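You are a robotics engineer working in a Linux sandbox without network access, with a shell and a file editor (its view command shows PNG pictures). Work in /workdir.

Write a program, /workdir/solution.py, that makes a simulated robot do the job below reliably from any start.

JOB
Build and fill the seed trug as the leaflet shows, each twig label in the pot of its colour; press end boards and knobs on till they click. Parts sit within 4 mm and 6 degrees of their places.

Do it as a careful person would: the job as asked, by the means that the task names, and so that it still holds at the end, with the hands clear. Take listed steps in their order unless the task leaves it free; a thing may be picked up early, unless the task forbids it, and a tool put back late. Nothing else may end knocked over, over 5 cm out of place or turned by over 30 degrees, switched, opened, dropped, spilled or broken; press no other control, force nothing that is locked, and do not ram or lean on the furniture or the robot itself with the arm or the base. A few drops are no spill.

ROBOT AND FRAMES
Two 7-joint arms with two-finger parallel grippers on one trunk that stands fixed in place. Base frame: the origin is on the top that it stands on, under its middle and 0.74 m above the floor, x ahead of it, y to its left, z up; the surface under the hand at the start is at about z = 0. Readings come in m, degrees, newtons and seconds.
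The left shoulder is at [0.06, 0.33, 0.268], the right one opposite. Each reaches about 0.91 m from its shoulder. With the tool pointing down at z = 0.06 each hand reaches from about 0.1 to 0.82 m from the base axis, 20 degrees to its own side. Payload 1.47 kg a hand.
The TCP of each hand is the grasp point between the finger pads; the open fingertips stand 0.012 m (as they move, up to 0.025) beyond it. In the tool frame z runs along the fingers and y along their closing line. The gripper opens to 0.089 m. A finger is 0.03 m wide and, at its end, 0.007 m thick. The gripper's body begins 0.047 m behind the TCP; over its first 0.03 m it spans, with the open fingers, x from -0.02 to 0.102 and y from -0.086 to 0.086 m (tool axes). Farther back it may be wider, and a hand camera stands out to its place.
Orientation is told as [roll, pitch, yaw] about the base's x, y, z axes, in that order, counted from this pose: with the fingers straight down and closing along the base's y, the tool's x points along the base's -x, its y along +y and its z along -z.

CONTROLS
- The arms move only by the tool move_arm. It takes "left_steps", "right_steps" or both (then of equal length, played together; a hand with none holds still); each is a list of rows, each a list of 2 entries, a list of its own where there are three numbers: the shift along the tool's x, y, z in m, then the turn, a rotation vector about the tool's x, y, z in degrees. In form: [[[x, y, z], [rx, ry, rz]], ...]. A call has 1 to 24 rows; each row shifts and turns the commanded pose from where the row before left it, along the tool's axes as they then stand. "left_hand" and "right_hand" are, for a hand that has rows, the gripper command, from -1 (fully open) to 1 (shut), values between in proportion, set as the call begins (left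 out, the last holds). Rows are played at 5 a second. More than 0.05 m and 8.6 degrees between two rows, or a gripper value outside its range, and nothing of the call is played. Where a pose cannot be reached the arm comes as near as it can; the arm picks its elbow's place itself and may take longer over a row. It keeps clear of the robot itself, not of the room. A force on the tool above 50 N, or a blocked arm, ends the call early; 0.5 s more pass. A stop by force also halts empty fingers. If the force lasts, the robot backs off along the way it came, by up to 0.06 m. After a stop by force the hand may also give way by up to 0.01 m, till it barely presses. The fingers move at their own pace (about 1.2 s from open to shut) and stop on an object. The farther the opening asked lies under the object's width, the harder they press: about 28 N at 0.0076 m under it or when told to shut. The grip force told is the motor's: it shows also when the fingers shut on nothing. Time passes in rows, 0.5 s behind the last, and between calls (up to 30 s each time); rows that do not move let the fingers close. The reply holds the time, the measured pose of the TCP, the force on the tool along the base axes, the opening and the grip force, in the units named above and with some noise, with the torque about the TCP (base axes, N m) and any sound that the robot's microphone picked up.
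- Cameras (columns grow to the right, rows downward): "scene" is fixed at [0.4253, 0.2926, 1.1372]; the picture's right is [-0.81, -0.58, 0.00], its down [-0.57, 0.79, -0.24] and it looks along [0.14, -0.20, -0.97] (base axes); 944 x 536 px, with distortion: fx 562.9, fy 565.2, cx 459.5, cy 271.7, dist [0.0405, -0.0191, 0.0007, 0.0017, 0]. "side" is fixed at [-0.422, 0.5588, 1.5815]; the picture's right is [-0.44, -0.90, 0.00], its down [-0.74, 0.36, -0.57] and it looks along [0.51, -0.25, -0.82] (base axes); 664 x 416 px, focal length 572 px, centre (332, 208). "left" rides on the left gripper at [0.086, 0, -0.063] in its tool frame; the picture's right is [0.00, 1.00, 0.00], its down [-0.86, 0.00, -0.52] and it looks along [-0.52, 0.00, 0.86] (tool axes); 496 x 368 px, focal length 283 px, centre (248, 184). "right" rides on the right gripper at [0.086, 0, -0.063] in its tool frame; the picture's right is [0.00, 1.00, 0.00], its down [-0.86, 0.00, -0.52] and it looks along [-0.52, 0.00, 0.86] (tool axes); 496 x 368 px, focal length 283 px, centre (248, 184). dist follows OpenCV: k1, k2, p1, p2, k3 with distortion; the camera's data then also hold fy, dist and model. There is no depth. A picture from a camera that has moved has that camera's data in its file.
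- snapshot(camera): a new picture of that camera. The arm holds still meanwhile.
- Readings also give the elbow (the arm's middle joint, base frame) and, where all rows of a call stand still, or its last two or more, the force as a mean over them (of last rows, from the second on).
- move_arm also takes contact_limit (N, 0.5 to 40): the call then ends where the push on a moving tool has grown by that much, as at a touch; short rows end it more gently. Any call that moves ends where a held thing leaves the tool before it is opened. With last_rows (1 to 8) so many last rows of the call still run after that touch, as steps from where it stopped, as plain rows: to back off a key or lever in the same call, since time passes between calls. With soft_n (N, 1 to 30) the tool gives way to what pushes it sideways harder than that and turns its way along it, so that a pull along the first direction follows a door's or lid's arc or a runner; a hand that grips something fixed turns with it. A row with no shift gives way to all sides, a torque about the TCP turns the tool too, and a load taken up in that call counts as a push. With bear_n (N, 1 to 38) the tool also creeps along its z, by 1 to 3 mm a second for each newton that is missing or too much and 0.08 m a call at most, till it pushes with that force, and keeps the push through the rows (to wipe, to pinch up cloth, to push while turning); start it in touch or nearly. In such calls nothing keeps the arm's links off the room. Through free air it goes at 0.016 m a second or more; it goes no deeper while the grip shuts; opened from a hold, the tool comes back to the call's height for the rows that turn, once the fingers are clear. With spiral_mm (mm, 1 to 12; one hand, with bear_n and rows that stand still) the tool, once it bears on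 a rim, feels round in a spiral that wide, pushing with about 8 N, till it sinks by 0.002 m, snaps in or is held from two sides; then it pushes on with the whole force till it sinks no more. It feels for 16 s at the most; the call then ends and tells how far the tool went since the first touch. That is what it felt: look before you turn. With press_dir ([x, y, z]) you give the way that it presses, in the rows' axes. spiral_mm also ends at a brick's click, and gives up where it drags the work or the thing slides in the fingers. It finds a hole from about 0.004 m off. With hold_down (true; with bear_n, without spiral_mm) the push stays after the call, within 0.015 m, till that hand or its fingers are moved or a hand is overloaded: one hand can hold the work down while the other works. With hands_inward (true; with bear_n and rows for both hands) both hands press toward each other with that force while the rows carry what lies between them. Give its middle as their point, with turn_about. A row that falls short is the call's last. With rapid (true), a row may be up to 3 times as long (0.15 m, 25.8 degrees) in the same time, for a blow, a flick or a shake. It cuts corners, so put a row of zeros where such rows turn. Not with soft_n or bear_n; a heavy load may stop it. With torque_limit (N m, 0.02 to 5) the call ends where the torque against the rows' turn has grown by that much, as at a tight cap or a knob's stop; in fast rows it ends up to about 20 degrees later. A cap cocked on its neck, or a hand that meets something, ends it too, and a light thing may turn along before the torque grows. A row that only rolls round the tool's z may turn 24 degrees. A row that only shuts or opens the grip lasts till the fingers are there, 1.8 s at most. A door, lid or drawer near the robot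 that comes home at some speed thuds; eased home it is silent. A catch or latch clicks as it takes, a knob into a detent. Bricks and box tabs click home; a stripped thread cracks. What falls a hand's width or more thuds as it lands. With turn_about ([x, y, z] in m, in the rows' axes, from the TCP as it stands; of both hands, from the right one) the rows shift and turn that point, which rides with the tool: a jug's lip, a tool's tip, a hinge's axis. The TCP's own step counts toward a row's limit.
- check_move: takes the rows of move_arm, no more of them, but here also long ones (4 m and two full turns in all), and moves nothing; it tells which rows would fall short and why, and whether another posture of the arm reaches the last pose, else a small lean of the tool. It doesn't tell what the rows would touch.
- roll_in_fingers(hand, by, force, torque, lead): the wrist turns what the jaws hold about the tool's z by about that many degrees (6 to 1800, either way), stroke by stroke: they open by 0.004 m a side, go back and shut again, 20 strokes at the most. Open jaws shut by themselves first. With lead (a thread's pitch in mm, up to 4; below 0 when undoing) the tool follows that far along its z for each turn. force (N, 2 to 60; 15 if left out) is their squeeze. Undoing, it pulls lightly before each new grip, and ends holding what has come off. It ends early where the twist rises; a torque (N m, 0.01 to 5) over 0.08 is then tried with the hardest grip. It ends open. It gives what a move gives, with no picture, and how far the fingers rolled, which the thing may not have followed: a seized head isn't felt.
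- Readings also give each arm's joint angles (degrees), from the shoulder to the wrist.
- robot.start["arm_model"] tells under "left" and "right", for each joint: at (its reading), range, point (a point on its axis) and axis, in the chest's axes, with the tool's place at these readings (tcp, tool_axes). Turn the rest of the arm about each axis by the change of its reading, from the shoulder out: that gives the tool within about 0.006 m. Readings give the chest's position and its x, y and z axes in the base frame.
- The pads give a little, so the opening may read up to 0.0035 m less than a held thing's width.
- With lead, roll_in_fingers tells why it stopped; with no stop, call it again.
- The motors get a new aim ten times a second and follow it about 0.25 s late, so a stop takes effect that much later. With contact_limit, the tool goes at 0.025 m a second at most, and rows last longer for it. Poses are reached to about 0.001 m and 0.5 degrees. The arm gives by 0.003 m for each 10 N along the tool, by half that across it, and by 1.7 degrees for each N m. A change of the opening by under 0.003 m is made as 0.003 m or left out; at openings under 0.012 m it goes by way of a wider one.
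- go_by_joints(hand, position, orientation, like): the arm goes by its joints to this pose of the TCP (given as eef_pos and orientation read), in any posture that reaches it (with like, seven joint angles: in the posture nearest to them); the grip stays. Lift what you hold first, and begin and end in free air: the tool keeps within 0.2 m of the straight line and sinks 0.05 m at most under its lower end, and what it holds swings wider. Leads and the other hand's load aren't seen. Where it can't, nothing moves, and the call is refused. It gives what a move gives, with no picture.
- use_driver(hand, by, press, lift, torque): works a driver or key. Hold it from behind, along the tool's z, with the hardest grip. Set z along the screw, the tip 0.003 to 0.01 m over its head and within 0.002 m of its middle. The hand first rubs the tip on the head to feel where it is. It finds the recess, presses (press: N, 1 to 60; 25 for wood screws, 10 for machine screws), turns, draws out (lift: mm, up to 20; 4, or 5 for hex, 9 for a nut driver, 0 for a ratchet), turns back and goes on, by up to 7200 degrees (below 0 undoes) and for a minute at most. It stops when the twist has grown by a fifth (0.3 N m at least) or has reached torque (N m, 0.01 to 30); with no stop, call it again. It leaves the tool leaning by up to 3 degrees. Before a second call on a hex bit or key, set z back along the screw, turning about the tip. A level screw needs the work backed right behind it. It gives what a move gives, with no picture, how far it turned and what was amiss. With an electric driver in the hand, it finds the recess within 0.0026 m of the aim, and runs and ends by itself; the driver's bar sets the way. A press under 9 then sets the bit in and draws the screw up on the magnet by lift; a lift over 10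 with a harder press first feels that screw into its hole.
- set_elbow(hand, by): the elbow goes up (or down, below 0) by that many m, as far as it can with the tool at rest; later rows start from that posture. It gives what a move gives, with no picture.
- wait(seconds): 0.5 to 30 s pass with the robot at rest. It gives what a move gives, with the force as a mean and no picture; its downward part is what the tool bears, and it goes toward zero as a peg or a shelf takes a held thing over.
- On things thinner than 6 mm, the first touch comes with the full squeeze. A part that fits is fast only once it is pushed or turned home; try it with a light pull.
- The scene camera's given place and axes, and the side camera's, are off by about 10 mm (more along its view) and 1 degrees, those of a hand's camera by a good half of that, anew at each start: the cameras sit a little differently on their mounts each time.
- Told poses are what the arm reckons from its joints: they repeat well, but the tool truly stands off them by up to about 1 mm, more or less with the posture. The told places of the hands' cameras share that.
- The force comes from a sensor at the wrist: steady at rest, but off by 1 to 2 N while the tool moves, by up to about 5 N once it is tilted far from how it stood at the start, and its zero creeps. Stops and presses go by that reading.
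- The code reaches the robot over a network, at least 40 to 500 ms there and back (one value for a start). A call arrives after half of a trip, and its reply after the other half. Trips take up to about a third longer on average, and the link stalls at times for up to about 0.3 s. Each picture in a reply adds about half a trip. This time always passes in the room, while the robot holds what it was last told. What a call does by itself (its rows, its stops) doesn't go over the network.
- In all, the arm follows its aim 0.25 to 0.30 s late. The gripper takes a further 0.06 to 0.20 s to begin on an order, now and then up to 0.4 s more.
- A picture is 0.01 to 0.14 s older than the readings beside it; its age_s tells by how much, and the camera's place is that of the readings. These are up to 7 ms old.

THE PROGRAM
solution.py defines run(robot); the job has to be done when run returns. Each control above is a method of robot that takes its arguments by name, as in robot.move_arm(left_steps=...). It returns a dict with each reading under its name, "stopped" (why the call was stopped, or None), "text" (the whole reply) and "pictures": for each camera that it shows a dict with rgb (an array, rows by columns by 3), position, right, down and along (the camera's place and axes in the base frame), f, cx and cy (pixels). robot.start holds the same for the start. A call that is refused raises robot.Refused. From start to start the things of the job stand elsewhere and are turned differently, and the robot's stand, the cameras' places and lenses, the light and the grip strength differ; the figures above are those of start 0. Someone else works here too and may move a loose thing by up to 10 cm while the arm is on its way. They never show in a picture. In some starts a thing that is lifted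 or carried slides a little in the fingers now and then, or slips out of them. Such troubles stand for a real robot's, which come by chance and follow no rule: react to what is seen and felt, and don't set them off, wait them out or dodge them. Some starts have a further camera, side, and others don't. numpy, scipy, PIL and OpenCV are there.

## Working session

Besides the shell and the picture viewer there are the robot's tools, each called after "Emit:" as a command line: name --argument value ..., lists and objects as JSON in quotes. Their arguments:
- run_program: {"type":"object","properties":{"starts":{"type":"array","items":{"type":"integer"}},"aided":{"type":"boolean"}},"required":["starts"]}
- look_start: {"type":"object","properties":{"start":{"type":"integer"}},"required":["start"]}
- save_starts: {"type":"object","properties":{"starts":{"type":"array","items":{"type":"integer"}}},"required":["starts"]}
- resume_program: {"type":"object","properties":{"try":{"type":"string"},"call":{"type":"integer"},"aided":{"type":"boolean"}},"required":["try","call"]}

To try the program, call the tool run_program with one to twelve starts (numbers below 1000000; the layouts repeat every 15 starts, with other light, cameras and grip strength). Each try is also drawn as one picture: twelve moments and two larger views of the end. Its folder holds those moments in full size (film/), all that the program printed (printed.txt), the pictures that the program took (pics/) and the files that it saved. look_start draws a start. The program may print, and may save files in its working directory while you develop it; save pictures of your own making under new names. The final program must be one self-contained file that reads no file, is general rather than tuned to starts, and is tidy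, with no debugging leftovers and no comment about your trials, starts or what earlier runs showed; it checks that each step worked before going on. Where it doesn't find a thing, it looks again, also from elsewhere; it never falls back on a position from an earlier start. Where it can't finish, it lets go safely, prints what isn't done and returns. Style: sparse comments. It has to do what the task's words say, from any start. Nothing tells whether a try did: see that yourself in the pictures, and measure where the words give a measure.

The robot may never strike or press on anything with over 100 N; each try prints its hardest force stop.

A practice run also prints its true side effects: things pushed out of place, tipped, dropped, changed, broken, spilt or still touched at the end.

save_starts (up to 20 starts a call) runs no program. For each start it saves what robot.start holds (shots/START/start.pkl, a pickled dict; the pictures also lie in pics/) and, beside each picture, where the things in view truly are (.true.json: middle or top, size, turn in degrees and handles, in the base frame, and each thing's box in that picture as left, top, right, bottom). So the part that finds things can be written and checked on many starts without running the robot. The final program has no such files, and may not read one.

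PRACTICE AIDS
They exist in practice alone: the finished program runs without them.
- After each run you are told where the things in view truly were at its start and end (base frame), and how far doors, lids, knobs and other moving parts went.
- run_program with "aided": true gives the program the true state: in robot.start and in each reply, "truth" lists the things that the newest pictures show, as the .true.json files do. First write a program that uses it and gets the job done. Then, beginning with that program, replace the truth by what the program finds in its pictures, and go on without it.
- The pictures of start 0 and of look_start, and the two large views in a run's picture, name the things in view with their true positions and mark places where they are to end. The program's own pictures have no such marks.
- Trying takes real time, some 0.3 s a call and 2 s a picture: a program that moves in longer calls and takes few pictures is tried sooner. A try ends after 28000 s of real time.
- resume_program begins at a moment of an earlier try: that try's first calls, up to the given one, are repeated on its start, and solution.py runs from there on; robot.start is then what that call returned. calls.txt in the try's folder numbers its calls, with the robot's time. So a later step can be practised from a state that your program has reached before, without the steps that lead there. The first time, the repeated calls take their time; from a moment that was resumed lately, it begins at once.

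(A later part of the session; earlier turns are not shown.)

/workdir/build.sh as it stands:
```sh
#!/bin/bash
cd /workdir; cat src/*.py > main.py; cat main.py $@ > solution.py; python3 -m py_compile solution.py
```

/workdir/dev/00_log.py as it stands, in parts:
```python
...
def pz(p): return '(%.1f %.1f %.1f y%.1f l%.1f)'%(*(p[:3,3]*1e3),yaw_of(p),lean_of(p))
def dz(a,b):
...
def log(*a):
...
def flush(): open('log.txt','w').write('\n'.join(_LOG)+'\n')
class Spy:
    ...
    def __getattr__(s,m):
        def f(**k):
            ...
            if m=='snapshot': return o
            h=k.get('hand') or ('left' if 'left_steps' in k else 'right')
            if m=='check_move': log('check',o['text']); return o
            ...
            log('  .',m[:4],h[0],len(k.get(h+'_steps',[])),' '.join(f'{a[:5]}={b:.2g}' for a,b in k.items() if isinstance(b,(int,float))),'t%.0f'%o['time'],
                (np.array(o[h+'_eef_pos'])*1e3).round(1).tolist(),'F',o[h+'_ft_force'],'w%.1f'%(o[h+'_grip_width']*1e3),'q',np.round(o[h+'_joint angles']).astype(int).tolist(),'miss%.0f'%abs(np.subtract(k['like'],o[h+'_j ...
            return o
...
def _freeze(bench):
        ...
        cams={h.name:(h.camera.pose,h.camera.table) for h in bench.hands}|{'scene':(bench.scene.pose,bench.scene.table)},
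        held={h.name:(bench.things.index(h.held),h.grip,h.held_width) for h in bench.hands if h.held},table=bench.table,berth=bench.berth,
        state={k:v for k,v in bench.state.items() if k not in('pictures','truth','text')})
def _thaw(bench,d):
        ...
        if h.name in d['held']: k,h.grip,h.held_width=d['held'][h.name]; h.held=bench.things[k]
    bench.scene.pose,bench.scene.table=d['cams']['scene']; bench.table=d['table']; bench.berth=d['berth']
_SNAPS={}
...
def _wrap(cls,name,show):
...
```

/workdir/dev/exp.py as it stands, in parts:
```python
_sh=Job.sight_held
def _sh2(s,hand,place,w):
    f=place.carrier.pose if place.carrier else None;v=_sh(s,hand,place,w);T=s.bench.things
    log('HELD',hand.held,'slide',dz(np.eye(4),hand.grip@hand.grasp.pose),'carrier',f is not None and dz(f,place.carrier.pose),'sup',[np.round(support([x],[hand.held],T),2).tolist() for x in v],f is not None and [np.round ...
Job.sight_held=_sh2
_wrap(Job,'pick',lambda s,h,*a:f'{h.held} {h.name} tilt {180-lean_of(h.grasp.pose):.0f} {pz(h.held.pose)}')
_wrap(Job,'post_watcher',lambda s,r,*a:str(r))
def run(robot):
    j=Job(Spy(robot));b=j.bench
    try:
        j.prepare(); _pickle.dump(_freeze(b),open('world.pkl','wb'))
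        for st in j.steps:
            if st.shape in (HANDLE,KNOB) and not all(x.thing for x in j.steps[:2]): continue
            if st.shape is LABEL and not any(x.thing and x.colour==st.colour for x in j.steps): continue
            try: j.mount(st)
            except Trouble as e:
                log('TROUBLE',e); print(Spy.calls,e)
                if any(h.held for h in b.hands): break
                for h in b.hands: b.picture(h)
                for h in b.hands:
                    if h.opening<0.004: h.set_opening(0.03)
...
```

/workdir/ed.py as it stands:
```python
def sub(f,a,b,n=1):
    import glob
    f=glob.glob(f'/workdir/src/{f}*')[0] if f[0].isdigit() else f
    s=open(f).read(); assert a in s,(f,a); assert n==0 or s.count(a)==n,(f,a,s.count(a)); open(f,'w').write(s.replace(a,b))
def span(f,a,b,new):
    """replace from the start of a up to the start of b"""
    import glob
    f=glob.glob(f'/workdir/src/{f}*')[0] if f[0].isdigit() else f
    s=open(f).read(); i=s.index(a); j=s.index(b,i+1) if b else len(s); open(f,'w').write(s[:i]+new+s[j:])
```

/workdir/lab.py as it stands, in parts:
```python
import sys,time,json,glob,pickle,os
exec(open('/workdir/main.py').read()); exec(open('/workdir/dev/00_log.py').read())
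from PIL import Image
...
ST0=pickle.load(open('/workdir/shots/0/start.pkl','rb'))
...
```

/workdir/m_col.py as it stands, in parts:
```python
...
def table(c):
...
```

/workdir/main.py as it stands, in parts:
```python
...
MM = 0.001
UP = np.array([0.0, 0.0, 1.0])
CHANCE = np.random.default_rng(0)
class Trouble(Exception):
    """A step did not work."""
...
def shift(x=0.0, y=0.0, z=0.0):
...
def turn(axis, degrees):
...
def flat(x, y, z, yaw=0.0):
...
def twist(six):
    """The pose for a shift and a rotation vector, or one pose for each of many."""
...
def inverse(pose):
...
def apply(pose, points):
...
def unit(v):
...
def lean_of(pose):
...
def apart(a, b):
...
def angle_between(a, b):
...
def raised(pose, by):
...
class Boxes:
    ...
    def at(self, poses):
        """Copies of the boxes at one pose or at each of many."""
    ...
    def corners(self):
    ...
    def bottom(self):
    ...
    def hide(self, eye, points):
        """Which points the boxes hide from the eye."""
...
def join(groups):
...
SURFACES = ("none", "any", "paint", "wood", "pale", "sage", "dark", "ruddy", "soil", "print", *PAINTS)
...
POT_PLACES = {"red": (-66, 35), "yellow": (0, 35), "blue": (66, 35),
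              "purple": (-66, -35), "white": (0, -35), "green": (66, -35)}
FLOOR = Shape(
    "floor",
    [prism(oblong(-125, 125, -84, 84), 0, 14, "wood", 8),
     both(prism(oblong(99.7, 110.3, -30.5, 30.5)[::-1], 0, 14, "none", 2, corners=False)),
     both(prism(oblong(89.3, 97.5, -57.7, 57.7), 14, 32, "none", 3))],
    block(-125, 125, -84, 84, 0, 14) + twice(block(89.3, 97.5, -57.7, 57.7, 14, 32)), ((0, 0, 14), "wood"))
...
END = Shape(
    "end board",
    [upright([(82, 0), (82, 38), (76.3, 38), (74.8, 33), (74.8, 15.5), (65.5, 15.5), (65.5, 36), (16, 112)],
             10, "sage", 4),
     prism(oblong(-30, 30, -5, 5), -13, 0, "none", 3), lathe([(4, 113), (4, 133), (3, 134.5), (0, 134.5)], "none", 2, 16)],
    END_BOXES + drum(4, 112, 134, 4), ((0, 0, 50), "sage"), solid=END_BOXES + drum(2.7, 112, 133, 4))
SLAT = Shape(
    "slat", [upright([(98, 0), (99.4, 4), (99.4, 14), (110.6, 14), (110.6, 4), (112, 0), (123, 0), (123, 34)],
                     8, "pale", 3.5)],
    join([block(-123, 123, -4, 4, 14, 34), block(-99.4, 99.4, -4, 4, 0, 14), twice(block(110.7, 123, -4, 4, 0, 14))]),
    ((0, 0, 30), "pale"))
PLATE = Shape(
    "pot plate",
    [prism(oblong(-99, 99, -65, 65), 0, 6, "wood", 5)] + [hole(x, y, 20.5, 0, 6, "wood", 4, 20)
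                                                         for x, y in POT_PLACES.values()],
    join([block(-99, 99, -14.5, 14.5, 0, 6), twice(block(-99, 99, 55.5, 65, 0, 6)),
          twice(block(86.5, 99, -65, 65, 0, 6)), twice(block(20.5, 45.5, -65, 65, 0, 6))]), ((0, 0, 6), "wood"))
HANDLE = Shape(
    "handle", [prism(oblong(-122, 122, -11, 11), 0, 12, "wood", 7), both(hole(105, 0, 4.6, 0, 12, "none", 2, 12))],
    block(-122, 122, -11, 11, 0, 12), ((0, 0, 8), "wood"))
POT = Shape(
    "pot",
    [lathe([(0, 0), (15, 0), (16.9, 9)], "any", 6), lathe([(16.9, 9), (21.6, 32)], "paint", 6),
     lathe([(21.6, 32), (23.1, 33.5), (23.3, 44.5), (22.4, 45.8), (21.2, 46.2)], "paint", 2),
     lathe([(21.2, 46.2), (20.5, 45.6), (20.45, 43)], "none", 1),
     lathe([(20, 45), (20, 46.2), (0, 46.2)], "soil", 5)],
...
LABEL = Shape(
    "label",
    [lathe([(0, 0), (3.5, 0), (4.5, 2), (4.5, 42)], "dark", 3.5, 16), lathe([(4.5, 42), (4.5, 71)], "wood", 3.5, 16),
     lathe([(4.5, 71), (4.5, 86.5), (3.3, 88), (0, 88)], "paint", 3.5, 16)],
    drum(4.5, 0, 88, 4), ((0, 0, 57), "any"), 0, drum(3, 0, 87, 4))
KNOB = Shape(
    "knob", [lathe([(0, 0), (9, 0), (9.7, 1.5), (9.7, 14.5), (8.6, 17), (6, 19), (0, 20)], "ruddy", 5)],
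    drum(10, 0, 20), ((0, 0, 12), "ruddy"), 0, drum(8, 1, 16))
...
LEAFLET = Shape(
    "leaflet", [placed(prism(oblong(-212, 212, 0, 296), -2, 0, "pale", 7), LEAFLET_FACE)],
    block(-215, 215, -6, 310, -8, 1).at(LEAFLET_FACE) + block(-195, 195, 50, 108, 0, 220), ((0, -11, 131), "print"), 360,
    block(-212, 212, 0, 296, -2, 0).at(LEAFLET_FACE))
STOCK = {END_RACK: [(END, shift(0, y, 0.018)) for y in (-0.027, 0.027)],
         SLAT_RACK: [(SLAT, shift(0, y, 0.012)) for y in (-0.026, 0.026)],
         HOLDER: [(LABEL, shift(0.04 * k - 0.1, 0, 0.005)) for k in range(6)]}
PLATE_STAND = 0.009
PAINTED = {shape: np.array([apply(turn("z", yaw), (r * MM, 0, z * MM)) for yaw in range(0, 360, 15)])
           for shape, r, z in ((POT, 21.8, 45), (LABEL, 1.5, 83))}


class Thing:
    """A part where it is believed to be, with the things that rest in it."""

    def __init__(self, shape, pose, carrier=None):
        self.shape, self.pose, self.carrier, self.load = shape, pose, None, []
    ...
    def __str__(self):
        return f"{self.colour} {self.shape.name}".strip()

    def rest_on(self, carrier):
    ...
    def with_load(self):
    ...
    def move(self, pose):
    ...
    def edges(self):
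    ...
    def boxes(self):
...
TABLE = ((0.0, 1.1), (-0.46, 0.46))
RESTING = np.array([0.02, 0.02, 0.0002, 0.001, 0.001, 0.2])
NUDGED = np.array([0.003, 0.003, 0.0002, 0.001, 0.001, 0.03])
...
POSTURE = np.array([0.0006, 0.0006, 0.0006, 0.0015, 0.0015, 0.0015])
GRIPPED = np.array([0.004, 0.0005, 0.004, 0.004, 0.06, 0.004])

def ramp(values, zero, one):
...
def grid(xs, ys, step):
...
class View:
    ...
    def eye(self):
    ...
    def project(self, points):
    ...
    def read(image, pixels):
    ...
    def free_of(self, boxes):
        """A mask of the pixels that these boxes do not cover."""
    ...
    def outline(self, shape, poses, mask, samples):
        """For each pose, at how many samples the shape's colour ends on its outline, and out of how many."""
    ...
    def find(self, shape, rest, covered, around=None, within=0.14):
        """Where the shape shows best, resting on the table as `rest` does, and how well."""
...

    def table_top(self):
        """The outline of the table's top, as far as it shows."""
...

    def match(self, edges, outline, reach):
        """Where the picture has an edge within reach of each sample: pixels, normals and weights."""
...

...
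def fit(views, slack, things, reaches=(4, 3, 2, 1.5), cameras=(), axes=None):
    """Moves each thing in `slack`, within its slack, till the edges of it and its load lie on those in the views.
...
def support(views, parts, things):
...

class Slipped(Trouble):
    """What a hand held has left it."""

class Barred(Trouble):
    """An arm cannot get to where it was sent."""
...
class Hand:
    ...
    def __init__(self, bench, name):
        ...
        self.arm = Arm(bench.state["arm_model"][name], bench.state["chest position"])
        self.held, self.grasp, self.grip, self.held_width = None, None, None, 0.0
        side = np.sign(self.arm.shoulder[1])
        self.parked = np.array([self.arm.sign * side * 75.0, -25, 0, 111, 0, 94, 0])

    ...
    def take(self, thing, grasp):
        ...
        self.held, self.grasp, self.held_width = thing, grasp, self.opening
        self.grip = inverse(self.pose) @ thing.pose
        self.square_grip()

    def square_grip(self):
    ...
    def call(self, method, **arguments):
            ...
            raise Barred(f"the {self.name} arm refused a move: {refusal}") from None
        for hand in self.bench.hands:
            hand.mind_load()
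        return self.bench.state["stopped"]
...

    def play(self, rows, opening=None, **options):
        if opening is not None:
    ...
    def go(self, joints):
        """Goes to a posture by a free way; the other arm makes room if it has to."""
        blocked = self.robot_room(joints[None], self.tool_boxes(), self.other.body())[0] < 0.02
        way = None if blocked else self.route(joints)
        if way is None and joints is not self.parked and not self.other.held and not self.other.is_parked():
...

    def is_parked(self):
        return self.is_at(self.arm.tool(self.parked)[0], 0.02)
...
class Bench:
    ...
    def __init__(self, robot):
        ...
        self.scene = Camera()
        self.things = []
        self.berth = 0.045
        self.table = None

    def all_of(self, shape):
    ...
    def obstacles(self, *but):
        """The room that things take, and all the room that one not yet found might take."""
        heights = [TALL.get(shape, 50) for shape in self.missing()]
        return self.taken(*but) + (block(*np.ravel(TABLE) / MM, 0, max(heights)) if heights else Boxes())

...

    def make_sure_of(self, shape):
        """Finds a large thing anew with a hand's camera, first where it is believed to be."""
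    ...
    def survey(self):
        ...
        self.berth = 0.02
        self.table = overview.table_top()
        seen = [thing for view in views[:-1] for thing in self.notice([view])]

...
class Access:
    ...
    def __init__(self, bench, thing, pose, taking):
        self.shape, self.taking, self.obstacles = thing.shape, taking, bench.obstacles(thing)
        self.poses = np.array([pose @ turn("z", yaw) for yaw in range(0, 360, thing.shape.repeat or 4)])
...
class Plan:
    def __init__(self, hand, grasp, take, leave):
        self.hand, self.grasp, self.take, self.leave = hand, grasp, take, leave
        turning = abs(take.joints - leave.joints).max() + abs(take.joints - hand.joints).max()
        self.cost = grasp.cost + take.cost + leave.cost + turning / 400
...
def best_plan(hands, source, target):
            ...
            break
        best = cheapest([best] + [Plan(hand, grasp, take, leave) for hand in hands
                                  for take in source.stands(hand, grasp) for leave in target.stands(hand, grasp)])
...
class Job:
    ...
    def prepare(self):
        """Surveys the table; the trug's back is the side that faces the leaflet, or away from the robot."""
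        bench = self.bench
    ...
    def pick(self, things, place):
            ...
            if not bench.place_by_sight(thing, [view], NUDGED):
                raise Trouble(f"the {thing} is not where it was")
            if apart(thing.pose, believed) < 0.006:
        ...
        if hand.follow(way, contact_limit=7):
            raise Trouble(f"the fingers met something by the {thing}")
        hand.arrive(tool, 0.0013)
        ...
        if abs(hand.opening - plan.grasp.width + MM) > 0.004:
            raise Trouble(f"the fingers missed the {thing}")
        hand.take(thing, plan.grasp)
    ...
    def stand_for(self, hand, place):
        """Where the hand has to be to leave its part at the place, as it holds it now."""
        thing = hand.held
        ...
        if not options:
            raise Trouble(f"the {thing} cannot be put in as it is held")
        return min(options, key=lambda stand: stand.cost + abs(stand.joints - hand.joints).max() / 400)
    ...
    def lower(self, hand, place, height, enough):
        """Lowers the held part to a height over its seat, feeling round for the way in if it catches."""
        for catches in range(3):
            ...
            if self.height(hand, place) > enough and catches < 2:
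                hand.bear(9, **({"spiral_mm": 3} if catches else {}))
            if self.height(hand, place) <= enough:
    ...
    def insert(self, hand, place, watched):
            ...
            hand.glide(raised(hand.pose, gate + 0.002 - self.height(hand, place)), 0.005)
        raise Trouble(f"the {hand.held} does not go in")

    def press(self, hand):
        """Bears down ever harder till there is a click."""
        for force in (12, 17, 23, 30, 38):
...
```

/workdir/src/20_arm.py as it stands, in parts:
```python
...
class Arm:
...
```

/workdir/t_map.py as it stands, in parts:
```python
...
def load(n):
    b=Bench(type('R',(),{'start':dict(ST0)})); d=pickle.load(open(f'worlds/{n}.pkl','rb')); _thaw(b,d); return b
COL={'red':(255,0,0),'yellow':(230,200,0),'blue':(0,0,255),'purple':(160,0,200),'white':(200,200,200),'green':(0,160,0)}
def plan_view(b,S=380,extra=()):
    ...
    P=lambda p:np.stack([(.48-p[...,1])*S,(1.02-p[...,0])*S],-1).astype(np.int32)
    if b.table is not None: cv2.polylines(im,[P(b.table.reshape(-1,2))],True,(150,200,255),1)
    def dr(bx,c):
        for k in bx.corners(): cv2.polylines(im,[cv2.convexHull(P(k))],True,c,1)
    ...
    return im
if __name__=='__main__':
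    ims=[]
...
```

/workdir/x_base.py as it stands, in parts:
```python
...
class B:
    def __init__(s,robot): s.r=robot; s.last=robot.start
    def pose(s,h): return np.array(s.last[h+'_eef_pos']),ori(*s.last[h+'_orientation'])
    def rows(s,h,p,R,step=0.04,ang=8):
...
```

```bash
cd /workdir && grep -h -B1 -A3 "left the" runs/*/log.txt | cut -c1-330 | head -12; cat runs/*/log.txt | grep "^ *[0-9]*   \. " | sed -E 's/.*q \[[^]]*\] (miss[0-9]+)? ?//' | sed -E 's/[0-9.]+/N/g' | sort | uniq -c | sort -rn | head -30 | cut -c1-260
```

```text
167   . move l 1 left_=1 t481 [133.5, -193.3, 59.1] F [-0.8, 0.1, 0.6] w46.3 q [53, 23, 25, 125, 19, 24, 105] hardest press of base, trunk or arm so far: 55 N
168   . move l 11  t482 [133.0, -193.5, 100.8] F [-0.5, 0.3, 0.1] w20.9 q [53, 17, 26, 125, 19, 30, 106] hardest press of base, trunk or arm so far: 55 N | stopped in row 6 (left hand): the held thing left the tool; the commanded pose is now the measured one
168 TROUBLE the blue pot slipped out of the left hand
169 PIC left
170 PIC right
   1335 
     57 hardest press of base, trunk or arm so far: N N
     31 stopped in row N (left hand): TOUCH
     13 stops so far: N, the hardest at N N | stopped in row N (left hand): TOUCH
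     12 heard: snap
     11 stops so far: N, the hardest at N N
     11 stopped in row N (right hand): TOUCH
     11 left joints allow a turn about the tool's z of: [N, -N]
      9 right joints allow a turn about the tool's z of: [N, -N]
      8 the right forearm leant on something, up to N N | hardest press of base, trunk or arm so far: N N
      4 right hand out of reach, approached as far as the arm can: row N (row N: joint N at its end (N is at the shoulder); short by N m and N degrees) | hardest press of base, trunk or arm so far: N N
      3 stopped in row N (left hand): the force on the tool changed by as much as was asked; the commanded pose now lies on the row's line, as far along as the tool got stopped in row N (left hand): the force on the tool changed by as much as was asked; the co
      2 the left tool went since the first touch: [-N, N, -N] | stops so far: N, the hardest at N N
      2 the left tool went since the first touch: [-N, N, -N]
      2 the left tool went since the first touch: [-N, -N, -N]
      2 hardest press of base, trunk or arm so far: N N | stopped in row N (left hand): TOUCH
      1 the right forearm leant on something, up to N N | hardest press of base, trunk or arm so far: N N | stopped in row N (left hand): TOUCH
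      1 the left tool went since the first touch: [N, N, -N] | stops so far: N, the hardest at N N | stopped in row N (left hand): it sank and bears again, or is held from two sides; the commanded pose is now the measured one
      1 stops so far: N, the hardest at N N | stopped in row N (right hand): the force on the tool passed its limit at N N (the readings are from after the stop); the commanded pose is now the measured one
      1 stopped in row N (right hand): the force on the tool changed by as much as was asked; the commanded pose now lies on the row's line, as far along as the tool got stopped in row N (right hand): the force on the tool changed by as much as was asked; the 
      1 stopped (right hand): the force on the tool passed its limit at N N (the readings are from after the stop); the commanded pose is now the measured one
      1 right hand out of reach, approached as far as the arm can: row N (row N: joint N at its end (N is at the shoulder); short by N m and N degrees) | the right forearm leant on something, up to N N | hardest press of base, trunk or arm so far: N N
      1 right hand out of reach, approached as far as the arm can: row N (row N: joint N at its end (N is at the shoulder); short by N m and N degrees)
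      1 right hand out of reach, approached as far as the arm can: row N
      1 left hand out of reach, approached as far as the arm can: row N
      1 hardest press of base, trunk or arm so far: N N | stopped in row N (left hand): the held thing left the tool; the commanded pose is now the measured one
```

```bash
cd /workdir && python3 - <<'E'
from ed import *
# ---- shapes: rests
sub('30','PLATE_STAND = 0.009\n','''PLATE_STAND = 0.009
RESTS = {POT: [np.eye(4), shift(z=0.0146) @ turn("y", 76), shift(z=0.0465) @ turn("y", 180)],
         KNOB: [np.eye(4), shift(z=0.0097) @ turn("y", 90), shift(z=0.02) @ turn("y", 180)],
         LABEL: [shift(z=0.0045) @ turn("y", 90)],
         END: [shift(z=0.005) @ turn("x", 90)],
         SLAT: [np.eye(4), shift(z=0.004) @ turn("x", 90), shift(z=0.034) @ turn("x", 180)],
         HANDLE: [np.eye(4), shift(z=0.011) @ turn("x", 90)],
         PLATE: [np.eye(4), shift(z=PLATE_STAND)]}
''')
# ---- hand
span('50','class Slipped(Trouble)','class Barred','')
sub('50','''self.held_width = None, None, None, 0.0
''','''self.held_width = None, None, None, 0.0
        self.way_out, self.failed = None, []
''')
sub('50','''        self.grip = inverse(self.pose) @ thing.pose
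        self.square_grip()
''','''        self.grip = inverse(self.pose) @ thing.pose @ grasp.entry @ inverse(grasp.pose)
        self.square_grip()

    def grasp_as_held(self):
        grasp = copy.copy(self.grasp)
        grasp.pose = inverse(self.grip)
        return grasp
''')
span('50','        for hand in self.bench.hands:\n            hand.mind_load()','    def play(','''        self.bench.clicks += "snap" in self.bench.state["text"]
        for hand in self.bench.hands:
            hand.mind_load(hand is self and "left the tool" in (self.bench.state["stopped"] or ""))
        return self.bench.state["stopped"]

    def mind_load(self, gone):
        if self.held:
            self.held.move(self.pose @ self.grip)
            if gone or self.opening < self.held_width - 0.004:
                thing, self.held = self.held, None
                self.bench.lose(thing)
                raise Trouble(f"the {thing} slipped out of the {self.name} hand")

''')
sub('50','''    def is_parked(self):''','''    def dislike(self, joints):
        """A cost for postures like those that did not work out."""
        return 3.0 * sum(abs(joints - failed).max() < 20 for failed in self.failed)

    def approach(self, stand):
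        """Goes to above a stand, and notes the height at which the hand is in the clear there."""
        try:
            self.travel(stand.above)
        except Barred:
            self.failed.append(stand.joints)
            raise
        self.way_out = stand.above[2, 3]

    def withdraw(self):
        """Rises straight out of the spot where the hand has worked."""
        rise = 0.0 if self.way_out is None else self.way_out - self.pose[2, 3]
        if rise > 0.003 and self.glide(raised(self.pose, rise), 0.01):
            raise Trouble(f"the {self.name} hand is caught")
        self.way_out = None

    def is_parked(self):''')
sub('50','''the other arm makes room if it has to."""
''','''the other arm makes room if it has to."""
        self.withdraw()
''')
# ---- bench
sub('60','''        self.things = []
        self.berth = 0.045
        self.table = None
''','''        self.things, self.lost = [], []
        self.berth, self.clicks = 0.045, 0
''')
sub('60','''for shape in self.missing()]
        return self.taken''','''for shape in self.missing() + [thing.shape for thing in self.lost]]
        return self.taken''')
sub('60','        self.table = overview.table_top()\n','')
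span('40','    def table_top(self)','    def match(','''    def bare_table(self):
        """Spots on the table, and how far round each of them it shows bare."""
        spots = grid(*TABLE, 0.005)
        bare = (self.read(self.surfaces[SURFACES.index("any")], self.project(spots)) < 60) & self.frames(spots)
        bare = np.pad(bare.reshape(len(np.unique(spots[:, 1])), -1).astype(np.uint8), 1)
        return spots, 0.005 * cv2.distanceTransform(cv2.medianBlur(bare, 3), cv2.DIST_L2, 5)[1:-1, 1:-1].ravel()

''')
sub('60','''    def make_sure_of(self, shape):''','''    def lose(self, thing):
        thing.rest_on(None)
        self.forget(thing)
        self.lost.append(thing)

    def free_seats(self, shape):
        return [(rack, seat) for rack in self.things for part, seat in STOCK.get(rack.shape, [])
                if part is shape and all(apart(rack.pose @ seat, thing.pose) > 0.015 for thing in rack.load)]

    def spot(self, thing, view, around):
        """The likeliest poses for a lost thing in the view, as (score, pose, carrier)."""
        shape, covered = thing.whole(), self.taken()
        found = [(*view.find(shape, rest, covered, around)[::-1], None) for rest in RESTS.get(thing.shape, [np.eye(4)])]
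        mask = view.free_of(view.body)
        for carrier, seat in self.free_seats(thing.shape) + self.open_seats(thing):
            hits, count = view.outline(shape, (carrier.pose @ seat)[None], mask, 400)
            found.append((hits[0] / (count[0] + 1) + 0.2, carrier.pose @ seat, carrier))
        return sorted((one for one in found if one[0] > 0.45), key=lambda one: -one[0])

    def bears_out(self, thing, view):
        """Takes a second picture from another side; True if both show the thing about where it is believed to be."""
        def aside(lenses):
            return 0.3 + ramp(unit(lenses[:, :3, 3] - heart) @ unit(view.eye - heart), 0.97, 0.75)

        heart = apply(thing.pose, thing.shape.heart)
        fit([view], {thing: RESTING}, self.things, (6, 4, 2.5))
        if support([view], thing.with_load(), self.things)[0] < 0.45:
            return False
        views = [view, self.look_at(outline_points(thing), (0.2, 0.26, 0.34), merit=aside, but=thing.with_load())]
        fit(views, {thing: SETTLED}, self.things, (8, 6, 4, 2.5, 1.5))
        return all(support([one], thing.with_load(), self.things)[0] > 0.5 for one in views)

    def locate(self, thing):
        """Searches for a lost thing in every way in which it can lie, first round where it was last."""
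        before = thing.pose
        last = apply(before, thing.shape.heart) * [1, 1, 0]

        def looks():
            for heights in ((75, 90), (50, 65)):
                with contextlib.suppress(Barred):
                    patch = last + grid((-0.1, 0.11), (-0.1, 0.11), 0.04) + 0.02 * UP
                    yield self.look_at(patch, (0.26, 0.32, 0.4), heights), last
            for view in self.sweep(lambda points: np.linalg.norm(points.mean(0) - last)):
                yield view, None

        for view, around in looks():
            self.notice([view])
            for _, pose, carrier in self.spot(thing, view, around)[:2]:
                thing.move(nearest_turn(pose, thing.shape, before))
                self.things += thing.with_load()
                self.lost.remove(thing)
                found = False
                try:
                    found = self.bears_out(thing, view)
                finally:
                    if not found:
                        thing.move(before)
                        self.lose(thing)
                if found:
                    return thing.rest_on(carrier)
        raise Trouble(f"the {thing} was not found")

    def make_sure_of(self, shape):''')
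sub('40','GRIPPED =','SETTLED = np.array([0.003, 0.003, 0.003, 0.06, 0.06, 0.06])\nGRIPPED =')
# ---- grips
sub('70','''self.shape, self.taking, self.obstacles = thing.shape, taking, bench.obstacles(thing)''','''self.thing, self.shape, self.taking, self.obstacles = thing, thing.shape, taking, bench.obstacles(thing)''')
sub('70','''    def __init__(self, hand, grasp, take, leave):
        self.hand, self.grasp, self.take, self.leave = hand, grasp, take, leave
''','''    def __init__(self, thing, hand, grasp, take, leave):
        self.thing, self.hand, self.grasp, self.take = thing, hand, grasp, take
''')
sub('70','[Plan(hand, grasp, take, leave) for','[Plan(source.thing, hand, grasp, take, leave) for')
E
cat > src/80_job.py <<'E'
# ---------------------------------------------------------------- the job

GATES = {END: [0.019], SLAT: [0.042], PLATE: [0.125, 0.026], POT: [0.032], LABEL: [0.043], HANDLE: [0.028],
         KNOB: [0.016]}
SEATED = {END: 0.004, SLAT: 0.003, PLATE: 0.003, POT: 0.004, LABEL: 0.003, HANDLE: 0.003, KNOB: 0.005}


class Awkward(Trouble):
    """A part cannot be put in as it is held."""


class Place:
    """Where a part is to go: a seat in the frame of what will carry it, or a pose on the table."""

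    def __init__(self, shape, carrier, seat, colour=""):
        self.shape, self.carrier, self.seat, self.colour = shape, carrier, seat, colour
        self.gates = GATES[shape] if carrier else [0.015]
        self.thing = None
        self.loose = bool(carrier) and carrier.shape is FLOOR and shape in PUSHES

    def __str__(self):
        return f"{self.colour} {self.shape.name}".strip()

    @property
    def pose(self):
        return self.carrier.pose @ self.seat if self.carrier else self.seat

    def fits(self, thing):
        pose = nearest_turn(self.pose, thing.shape, thing.pose)
        off = np.linalg.norm(apply(pose, thing.shape.heart) - apply(thing.pose, thing.shape.heart))
        return off < 0.0035 and angle_between(pose, thing.pose) < 5


def leaflet_steps(floor):
    return [*[Place(END, floor, flat(x, 0, 0.014, 90)) for x in (-0.105, 0.105)],
            *[Place(SLAT, floor, shift(0, y, 0.0155)) for y in (0.0702, -0.0702)],
            Place(PLATE, floor, shift(z=0.032)),
            *[Place(shape, floor, shift(x * MM, y * MM, z), colour)
              for shape, z in ((POT, 0.014), (LABEL, 0.026)) for colour, (x, y) in POT_PLACES.items()],
            Place(HANDLE, floor, shift(z=0.126)),
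            *[Place(KNOB, floor, shift(x, 0, 0.138)) for x in (-0.105, 0.105)]]


class Job:
    def __init__(self, robot):
        self.bench = Bench(robot)
        self.steps = []

    def prepare(self):
        """Surveys the table; the trug's back is the side that faces the leaflet, or away from the robot."""
        bench = self.bench
        bench.survey()
        floor = bench.all_of(FLOOR)[0]
        back = bench.all_of(LEAFLET)[0].pose[:3, 1] + [1, 0, 0]
        if floor.pose[:3, 1] @ back < 0:
            floor.move(floor.pose @ turn("z", 180))
        self.steps = leaflet_steps(floor)

    # ------------------------------------------------------------ planning

    def resting_places(self, thing):
        """Places at which a part can be put down for a while, the handiest first."""
        bench, shape = self.bench, thing.shape
        yield from (Place(shape, rack, seat) for rack, seat in bench.free_seats(shape))
        for hand in bench.hands:
            if not hand.held:
                hand.park()
        spots, bare = bench.picture().bare_table()
        obstacles = join([bench.obstacles(thing), MAST, *[hand.arm.column for hand in bench.hands]])
        for rest in [rest for rest in RESTS[shape] if shape is not PLATE or not rest[2, 3]]:
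            yaws = range(0, 360, 30) if shape.repeat or lean_of(rest) > 1 else [0]
            poses = np.array([flat(*spot, yaw) @ rest for spot in spots[bare > 0.035][::23] for yaw in yaws])
            points = shape.edges["point"][:60] @ poses[:, :3, :3].transpose(0, 2, 1) + poses[:, None, :3, 3]
            cells = np.rint((points[..., :2] - spots[0, :2]) / 0.005).astype(int) @ [1, len(np.unique(spots[:, 0]))]
            margin = bare[cells.clip(0, len(bare) - 1)].min(1)
            poses, margin = poses[margin > 0.015], margin[margin > 0.015]
            reach = np.min([np.linalg.norm(poses[:, :2, 3] - hand.arm.shoulder[:2], axis=1) for hand in bench.hands], 0)
            costs = (abs(reach - 0.5) + 0.2 * np.linalg.norm(poses[:, :3, 3] - thing.pose[:3, 3], axis=1)
                     - 3 * np.minimum(margin, 0.06) + 0.05 * CHANCE.random(len(poses)))
            for pose in poses[np.argsort(costs)[:60]]:
                if gaps_at(shape.boxes, pose, obstacles, 0.02)[0] > 0.012:
                    yield Place(shape, None, pose)

    def plan_for(self, things, place):
        """The best plan to bring one of the things to the place, or else to where it is handier; and that place."""
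        bench = self.bench
        sources = [Access(bench, thing, thing.pose, True) for thing in things]
        targets = [Access(bench, thing, place.pose, False) for thing in things]
        plan = cheapest(best_plan(bench.hands, *pair) for pair in zip(sources, targets))
        if plan:
            return plan, place
        for thing, source, target in zip(things, sources, targets):
            for stop in self.resting_places(thing):
                plan = best_plan(bench.hands, source, Access(bench, thing, stop.pose, False))
                if plan and (lean_of(stop.pose) < lean_of(thing.pose) - 45
                             or best_plan(bench.hands, Access(bench, thing, stop.pose, True), target)):
                    return plan, stop
        raise Trouble(f"no way to take the {place}")

    def stand_for(self, hand, place):
        """Where the hand has to be to leave its part at the place, as it holds it now."""
        stands = Access(self.bench, hand.held, place.pose, False).stands(hand, hand.grasp_as_held())
        return min(stands, key=lambda stand: stand.cost + abs(stand.joints - hand.joints).max() / 400, default=None)

    # ------------------------------------------------------------ taking

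    def confirm(self, hand, thing):
        """Makes sure by the hand's own camera that the thing is where the hand is heading."""
        bench, believed = self.bench, thing.pose
        view, whole = bench.picture(hand), thing.carrier or thing
        if whole not in bench.notice([view]):
            bench.lose(whole)
        elif not bench.place_by_sight(thing, [view], NUDGED):
            bench.lose(thing)
        if bench.lost or apart(thing.pose, believed) > 0.006:
            raise Trouble(f"the {thing} is not where it was")

    def reach_down(self, hand, thing, grasp, stand):
        """Comes down on a thing, with a look from above and another from just over it; returns the tool's goal."""
        def goal():
            return nearest_turn(thing.pose, thing.shape, stand.part) @ grasp.entry

        hand.set_opening(grasp.wide)
        hand.approach(stand)
        self.confirm(hand, thing)
        top = thing.boxes().corners()[..., 2].max()
        over = np.clip(top + 0.008 - finger_boxes(grasp.wide).at(goal()).bottom().min(), 0.008, stand.rise * 0.8)
        way = straight(hand.pose, raised(goal(), stand.rise * 0.9), 0.01)
        touched = hand.follow(way + straight(way[-1], raised(goal(), over), 0.005), contact_limit=4)
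        if not touched:
            self.confirm(hand, thing)
            way = straight(hand.pose, raised(goal(), over * 0.8), 0.005)
            touched = hand.follow(way + straight(way[-1], goal(), 0.003), contact_limit=3)
        if touched and not hand.is_at(goal(), 0.002):
            hand.failed.append(stand.joints)
            raise Trouble(f"the fingers met something by the {thing}")
        return goal()

    def pick(self, plan):
        hand, thing, grasp = plan.hand, plan.thing, plan.grasp
        hand.arrive(self.reach_down(hand, thing, grasp, plan.take), 0.0013)
        hand.set_opening(0.0)
        if abs(hand.opening - grasp.width + MM) > 0.004:
            hand.set_opening(grasp.wide)
            self.bench.lose(thing)
            raise Trouble(f"the fingers missed the {thing}")
        thing.move(nearest_turn(thing.pose, thing.shape, plan.take.part))
        hand.take(thing, grasp)
        hand.withdraw()
        self.sight_held(hand)

    # ------------------------------------------------------------ putting

    def post_watcher(self, hand, place, stand):
        """Brings the other hand's camera to where it sees the held part go in; returns the hands that see it."""
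        thing, bench = hand.held, self.bench
        poses = [raised(stand.part, height) for height in place.gates]
        points = np.concatenate([apply(pose, thing.shape.edges["point"][:60]) for pose in poses])
        others = hand.body() + hand.body(stand.joints)

        def broadside(lenses):
            sight = unit(lenses[:, :3, 3] - points.mean(0))
            return 0.4 + abs(sight @ stand.tool[:3, 1])

        watcher = bench.go_to_look(bench.viewpoints(hand.other, points, (0.17, 0.22, 0.28, 0.36), (20, 32, 45, 58),
                                                    broadside, others, [thing]))
        return [watcher, hand] if watcher else [hand]

    def sight_held(self, hand, eyes=None, carrier=None):
        """Measures how the part sits in the fingers, and where it is against what is to carry it."""
        thing, bench = hand.held, self.bench
        views = [bench.picture(one) for one in eyes or [hand]]
        slack = {thing: GRIPPED, **({carrier: NUDGED} if carrier else {})}
        hand.square_grip()
        if carrier and carrier not in bench.notice(views):
            bench.lose(carrier)
            raise Trouble(f"the {carrier} is not where it was")
        tries = []
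        for search in (False, True):
            if search:
                hand.find_slide(views)
            fit(views, slack, bench.things, (6, 4, 2.5, 1.5), axes={thing: hand.pose})
            tries.append((support(views, [thing], bench.things)[0], thing.pose))
            if tries[-1][0] > 0.75:
                break
        thing.move(max(tries, key=lambda one: one[0])[1])
        hand.grip = inverse(hand.pose) @ thing.pose
        return views

    def tool_for(self, hand, place, height=0.0):
        thing = hand.held
        return nearest_turn(raised(place.pose, height), thing.shape, thing.pose) @ inverse(hand.grip)

    def line_up(self, hand, place, gate, eyes):
        """Brings the held part by sight to a height right over its seat."""
        for _ in range(4):
            self.sight_held(hand, eyes, place.carrier)
            goal = self.tool_for(hand, place, gate)
            aside = np.linalg.norm((goal - hand.pose)[:2, 3]) + angle_between(hand.pose, goal) / 600
            off = np.hypot(aside, (goal - hand.pose)[2, 3])
            if aside > 0.012:
                raise Trouble(f"the {hand.held} is no longer over its place")
            if off > 0.0012:
                level = raised(goal, max(hand.pose[2, 3] - goal[2, 3], 0) * 0.8)
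                way = straight(hand.pose, level, 0.005) if off > 0.01 else [hand.pose]
                hand.follow(way + straight(way[-1], goal, 0.005), contact_limit=6)
            if off < 0.004:
                break

    def height(self, hand, place):
        return hand.held.pose[2, 3] - place.pose[2, 3]

    def lower(self, hand, place, height, enough):
        """Lowers the held part to a height over its seat, feeling round for the way in if it catches."""
        for catches in range(3):
            step = 0.002 if self.height(hand, place) - height < 0.05 else 0.004
            goal = raised(hand.pose, height - self.height(hand, place)) if catches else self.tool_for(hand, place, height)
            hand.glide(goal, step, contact_limit=5)
            if self.height(hand, place) > enough and catches < 2:
                hand.bear(9, **({"spiral_mm": 3} if catches else {}))
            if self.height(hand, place) <= enough:
                return True
        return False

    def insert(self, hand, place, eyes):
        gates = place.gates
        stages = [(gate, below, below + 0.004) for gate, below in zip(gates, gates[1:])]
        stages.append((gates[-1], -0.003, SEATED[place.shape]))
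        for _ in range(3):
            for gate, below, enough in stages:
                if self.height(hand, place) > gate - 0.004:
                    self.line_up(hand, place, gate, eyes)
                if not self.lower(hand, place, below, enough):
                    break
            else:
                return
            hand.glide(raised(hand.pose, gate + 0.002 - self.height(hand, place)), 0.005)
        raise Awkward(f"the {hand.held} does not go in")

    def press(self, hand, forces):
        """Bears down ever harder till there is a click."""
        clicks = self.bench.clicks
        for force in forces:
            if self.bench.clicks == clicks:
                hand.bear(force)

    def check(self, thing, place, eyes):
        """Looks whether a part that was let go sits in its place."""
        bench = self.bench
        views = [bench.picture(hand) for hand in eyes]
        for second_look in (False, True):
            if second_look:
                views.append(bench.look_at(outline_points(thing), (0.2, 0.26, 0.34), (35, 50, 65), but=[thing]))
            thing.move(nearest_turn(place.pose, thing.shape, thing.pose))
            seated = thing.pose
            fit(views, {thing: SETTLED, **({place.carrier: NUDGED} if place.carrier else {})}, bench.things,
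                (6, 4, 2.5, 1.5))
            shows = support(views, [thing], bench.things)[0] > 0.45
            if shows and place.fits(thing):
                return thing.move(nearest_turn(place.pose, thing.shape, seated))
        place.thing = None
        if not shows:
            bench.lose(thing)
        raise Trouble(f"the {thing} does not sit right")

    def put(self, hand, place):
        thing, bench = hand.held, self.bench
        stand = self.stand_for(hand, place)
        if not stand:
            raise Awkward(f"the {thing} cannot be put in as it is held")
        hand.approach(stand)
        eyes = self.post_watcher(hand, place, stand)
        clicks = bench.clicks
        self.insert(hand, place, eyes)
        if place.loose:
            self.press(hand, (12, 17, 23) if bench.clicks == clicks else ())
            place.loose = bench.clicks == clicks
        hand.held, place.thing = None, thing
        thing.rest_on(place.carrier)
        thing.move(nearest_turn(place.pose, thing.shape, thing.pose))
        hand.set_opening(hand.grasp.loose)
        hand.withdraw()
        self.check(thing, place, eyes)

    def set_down(self, hand):
        for place in self.resting_places(hand.held):
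            if self.stand_for(hand, place):
                return self.put(hand, place)
        raise Trouble(f"no place to put the {hand.held} down")

    def push_home(self, place):
        """Presses on a part's top with shut fingers till it clicks."""
        bench, thing = self.bench, place.thing
        access = Access(bench, thing, thing.pose, True)
        plan = cheapest(Plan(thing, hand, push, stand, stand) for hand in bench.hands for push in PUSHES[thing.shape]
                        for stand in access.stands(hand, push))
        if not plan:
            raise Trouble(f"no way to press the {thing}")
        hand, clicks = plan.hand, bench.clicks
        hand.set_opening(0.0)
        hand.approach(plan.take)
        hand.glide(raised(plan.take.tool, 0.008), 0.005, contact_limit=5)
        hand.glide(raised(plan.take.tool, -0.006), 0.002, contact_limit=5)
        self.press(hand, (16, 23, 30, 38))
        place.loose = bench.clicks == clicks
        hand.withdraw()
        if place.loose:
            raise Trouble(f"the {thing} did not click")

    # ------------------------------------------------------------ the steps

    def recover(self):
        """Gets the hands into the clear and finds what has gone astray."""
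        for hand in self.bench.hands:
            hand.withdraw()
        while self.bench.lost:
            self.bench.locate(self.bench.lost[0])

    def advance(self, place):
        """Makes the next move toward having a part fast in its place."""
        bench = self.bench
        holder = next((hand for hand in bench.hands if hand.held), None)
        if place.thing:
            self.push_home(place)
        elif holder:
            try:
                self.put(holder, place)
            except Awkward:
                self.set_down(holder)
        else:
            done = [step.thing for step in self.steps]
            things = [thing for thing in bench.all_of(place.shape) if thing.colour == place.colour and thing not in done]
            self.pick(self.plan_for(things, place)[0])

    def mount(self, place):
        for _ in range(14):
            if place.thing and not place.loose:
                return
            try:
                self.recover()
                self.advance(place)
            except Trouble as trouble:
                print(f"{place}: {trouble}")
        raise Trouble(f"gave up on the {place}")
E
python3 - <<'E'
from ed import *
sub('60',' + self.open_seats(thing)','')
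E
./build.sh
```

```text
(no output)
```

```bash
cd /workdir && python3 - <<'E'
from ed import *
sub('60','def spot(self, thing, view, around):','def spot(self, thing, view, around, seats):')
sub('60','for carrier, seat in self.free_seats(thing.shape):','for carrier, seat in self.free_seats(thing.shape) + seats:')
sub('60','def locate(self, thing):','def locate(self, thing, seats):')
sub('60','self.spot(thing, view, around)[:2]','self.spot(thing, view, around, seats)[:2]')
span('80','    def recover(self)',None,'''    def recover(self, place):
        """Gets the hands into the clear and finds what has gone astray."""
        for hand in self.bench.hands:
            hand.withdraw()
        for thing in list(self.bench.lost):
            self.bench.locate(thing, [(place.carrier, place.seat)] * (thing.shape is place.shape))

    def advance(self, place):
        """Makes the next move toward having a part fast in its place."""
        bench = self.bench
        holder = next((hand for hand in bench.hands if hand.held), None)
        done = [step.thing for step in self.steps]
        things = [thing for thing in bench.all_of(place.shape) if thing.colour == place.colour and thing not in done]
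        if place.thing:
            self.push_home(place)
        elif holder:
            try:
                self.put(holder, place)
            except Awkward as trouble:
                print(f"{place}: {trouble}")
                self.set_down(holder)
        elif any(map(place.fits, things)):
            place.thing = next(filter(place.fits, things))
            place.thing.rest_on(place.carrier)
        else:
            plan, stop = self.plan_for(things, place)
            self.pick(plan)
            if stop is not place:
                self.put(plan.hand, stop)

    def mount(self, place):
        for _ in range(16):
            if place.thing and not place.loose:
                return
            try:
                self.recover(place)
                self.advance(place)
            except Trouble as trouble:
                print(f"{place}: {trouble}")
        raise Trouble(f"gave up on the {place}")
''')
s=open('dev/00_log.py').read()
s=s.replace(",table=bench.table,",",").replace(" bench.table=d['table'];","")
a=s.index('_sh=Job.sight_held')
s=s[:a]+'''_sh=Job.sight_held
def _sh2(s,hand,eyes=None,carrier=None):
    f=carrier.pose if carrier else None;v=_sh(s,hand,eyes,carrier);T=s.bench.things
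    log('HELD',hand.held,'slide',dz(np.eye(4),hand.grip@hand.grasp.pose),'sup',[np.round(support([x],[hand.held],T),2).tolist() for x in v],*(['carrier',dz(f,carrier.pose),[np.round(support([x],carrier.with_load(),T),2).tolist() for x in v]] if carrier else []));return v
Job.sight_held=_sh2
_wrap(Job,'plan_for',lambda s,r,t,p:f'{r[0].thing} {r[0].hand.name} tilt {180-lean_of(r[0].grasp.pose):.0f} cost {r[0].cost:.1f} {pz(r[0].thing.pose)} '+('' if r[1] is p else 'VIA '+pz(r[1].pose)))
_wrap(Job,'post_watcher',lambda s,r,*a:len(r)<2 and 'NOWATCH')
_wrap(Job,'insert',lambda s,r,h,p,e:'LEFT '+dz(s.tool_for(h,p),h.pose))
_wrap(Bench,'spot',lambda s,r,t,*a:f'{t} '+' '.join('%.2f %s'%(x[0],pz(x[1])) for x in r[:3]))
_wrap(Bench,'bears_out',lambda s,r,t,v:f'{t} {r} {pz(t.pose)}')
_fits=Place.fits
def _fits2(s,t):
    r=_fits(s,t)
    if apart(s.pose,t.pose)<.03: log('FITS',t,r,dz(nearest_turn(s.pose,t.shape,t.pose),t.pose))
    return r
Place.fits=_fits2
_print=print
def print(*a):
    log('SAY',*a); _print(Spy.calls,*a)
'''
open('dev/00_log.py','w').write(s)
s=open('t_map.py').read(); s=s.replace("    if b.table is not None: cv2.polylines(im,[P(b.table.reshape(-1,2))],True,(150,200,255),1)\n",""); open('t_map.py','w').write(s)
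E
cat > t_sim.py <<'E'
"""kinematic simulation of the job on a surveyed world (no pictures, no contact)"""
import lab
from t_map import *
G=vars(lab)
class Fake:
    class Refused(Exception): pass
    def __init__(s):
        s.st={k:v for k,v in ST0.items() if k!='pictures'}; s.start=s.st; s.q={}; s.w={}; s.P={}; s.t=0; s.worst=[]; s.n=0
    def setup(s,b):
        s.b=b; s.h={h.name:h for h in b.hands}
        for h in b.hands: s.put(h.name,h.parked.copy()); s.st[h.name+'_grip_width']=FULL_OPENING
    def put(s,n,q,P=None):
        P=s.h[n].arm.tool(q)[0] if P is None else P; s.P[n]=P; R=P@inverse(FINGERS_DOWN)
        s.st.update({n+'_joint angles':list(q),n+'_eef_pos':P[:3,3].tolist(),n+'_orientation':Rotation.from_matrix(R[:3,:3]).as_euler('xyz',degrees=True).tolist(),'stopped':None,'text':''})
    def go_by_joints(s,hand,like,**k):
        s.t+=.85+abs(np.subtract(like,s.st[hand+'_joint angles'])).max()/52; s.n+=1; s.put(hand,np.array(like)); return s.st
    def move_arm(s,**k):
        n='left' if 'left_steps' in k else 'right'; P=s.P[n]; h=s.h[n]; s.n+=1
        for a,r in k[n+'_steps']:
            assert np.linalg.norm(a)<.05 and np.linalg.norm(r)<8.6
            P=P@twist([*a,*np.radians(r)]); s.t+=.2
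        q,f=h.arm.solve(P)
        if not f[0]: log('IKFAIL',pz(P),q.round())
        s.put(n,q[0],P)
        if n+'_hand' in k:
            w=(1-k[n+'_hand'])/2*FULL_OPENING; s.st[n+'_grip_width']=max(w,s.closing if w==0 else 0)
        if k.get('bear_n',0)>20: s.st['text']='snap'
        return s.st
class FV:
    def __init__(s,b): s.b=b
    def bare_table(s):
        spots=grid(*TABLE,0.005); ok=(abs(spots[:,1])<.39)&(spots[:,0]<.98); ok&=~(s.b.taken()+s.b.body()).hide(np.array([.42,.29,1.14]),spots+[0,0,.001])
        ok=np.pad(ok.reshape(len(np.unique(spots[:,1])),-1).astype(np.uint8),1); return spots,.005*cv2.distanceTransform(ok,cv2.DIST_L2,5)[1:-1,1:-1].ravel()
def simulate(n,prep=None,only=None):
    r=Fake(); j=Job(r); b=j.bench; _thaw(b,pickle.load(open(f'worlds/{n}.pkl','rb'))); r.setup(b); b.survey=lambda:None; j.prepare()
    b.picture=lambda h=None:FV(b); j.confirm=j.sight_held=j.check=lambda *a:None
    pk=j.pick
    def pick(p): r.closing=p.grasp.width; pk(p)
    j.pick=pick; G['_LOG'].clear(); t0=time.time()
    try:
        if prep: prep(j)
        for st in j.steps if only is None else only(j): j.mount(st)
        for h in b.hands: h.park()
    except Trouble as e: log('SAY END',e)
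    return j,r,list(G['_LOG']),time.time()-t0
G['flush']=lambda:None; G['print']=lambda *a:log('SAY',*a)
def report(n,L,r,dt):
    o=[]
    for l in L:
        w=l.split()
        if w[1]=='plan_for':
            m=l.split(' tilt ')[1].split()
            if float(m[2])>3 or 'VIA' in l: o.append(l[13:].split(' (')[0].replace('tilt ','t').replace('cost ','c')+(' VIA'+l.split('VIA')[1][:14] if 'VIA' in l else ''))
        elif 'SAY' in l or 'NOWATCH' in l or 'IKFAIL' in l: o.append(l[4:].upper())
    sys.stdout.write(f'{n}: {r.n} calls {r.t:.0f}s robot, {dt:.0f}s cpu | '+'; '.join(o)[:900]+'\n'); sys.stdout.flush()
if __name__=='__main__':
    for n in map(int,sys.argv[1:]):
        j,r,L,dt=simulate(n); report(n,L,r,dt)
E
./build.sh; export OMP_NUM_THREADS=1; (python3 t_sim.py 0 2 4 6 8 10 12 14 > v/s1.txt 2>&1 &  python3 t_sim.py 1 3 5 7 9 11 13 > v/s2.txt 2>&1; wait); cat v/s1.txt v/s2.txt
```

```text
Traceback (most recent call last):
  File "/workdir/t_sim.py", line 58, in <module>
    j,r,L,dt=simulate(n); report(n,L,r,dt)
             ~~~~~~~~^^^
  File "/workdir/t_sim.py", line 35, in simulate
    r=Fake(); j=Job(r); b=j.bench; _thaw(b,pickle.load(open(f'worlds/{n}.pkl','rb'))); r.setup(b); b.survey=lambda:None; j.prepare()
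                                   ^^^^^
NameError: name '_thaw' is not defined
Traceback (most recent call last):
  File "/workdir/t_sim.py", line 58, in <module>
    j,r,L,dt=simulate(n); report(n,L,r,dt)
             ~~~~~~~~^^^
  File "/workdir/t_sim.py", line 35, in simulate
    r=Fake(); j=Job(r); b=j.bench; _thaw(b,pickle.load(open(f'worlds/{n}.pkl','rb'))); r.setup(b); b.survey=lambda:None; j.prepare()
                                   ^^^^^
NameError: name '_thaw' is not definedTraceback (most recent call last):
  File "<stdin>", line 49, in <module>
ValueError: substring not found
```

```bash
cd /workdir && grep -n "_sh\b\|_sh=\|_sh2\|_wrap(" dev/00_log.py | cut -c1-120; grep -n "def recover" src/80_job.py; cat dev/exp.py | head -5
```

```text
59:def _wrap(cls,name,show):
66:_wrap(Bench,'find_again',lambda s,r,t,*a,**k:f'{t} {r} {pz(t.pose)}')
67:_wrap(Bench,'take_stock',lambda s,r,*v:s.missing() and 'missing '+str([m.name for m in s.missing()]))
68:_wrap(Bench,'calibrate',lambda s,r,v:f'{bool(r)} '+' '.join(dz(np.eye(4),c.pose) for c in [h.camera for h in s.hands]
69:_wrap(Hand,'route',lambda s,r,g:'NONE' if r is None else None)
73:_wrap(Bench,'adjust',lambda s,r,v:' '.join(dz(np.eye(4),c.pose) for c in [h.camera for h in s.hands]+[s.scene])+' sup
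74:_wrap(Bench,'make_sure_of',lambda s,r,sh:f'{sh.name} {pz(s.all_of(sh)[0].pose)}')
312:    def recover(self, place):
_sh=Job.sight_held
def _sh2(s,hand,place,w):
    f=place.carrier.pose if place.carrier else None;v=_sh(s,hand,place,w);T=s.bench.things
    log('HELD',hand.held,'slide',dz(np.eye(4),hand.grip@hand.grasp.pose),'carrier',f is not None and dz(f,place.carrier.pose),'sup',[np.round(support([x],[hand.held],T),2).tolist() for x in v],f is not None and [np.round(support([x],place.carrier.with_load(),T),2).tolist() for x in v],'off',dz(s.tool_for(hand,place),hand.pose));return v
Job.sight_held=_sh2
```

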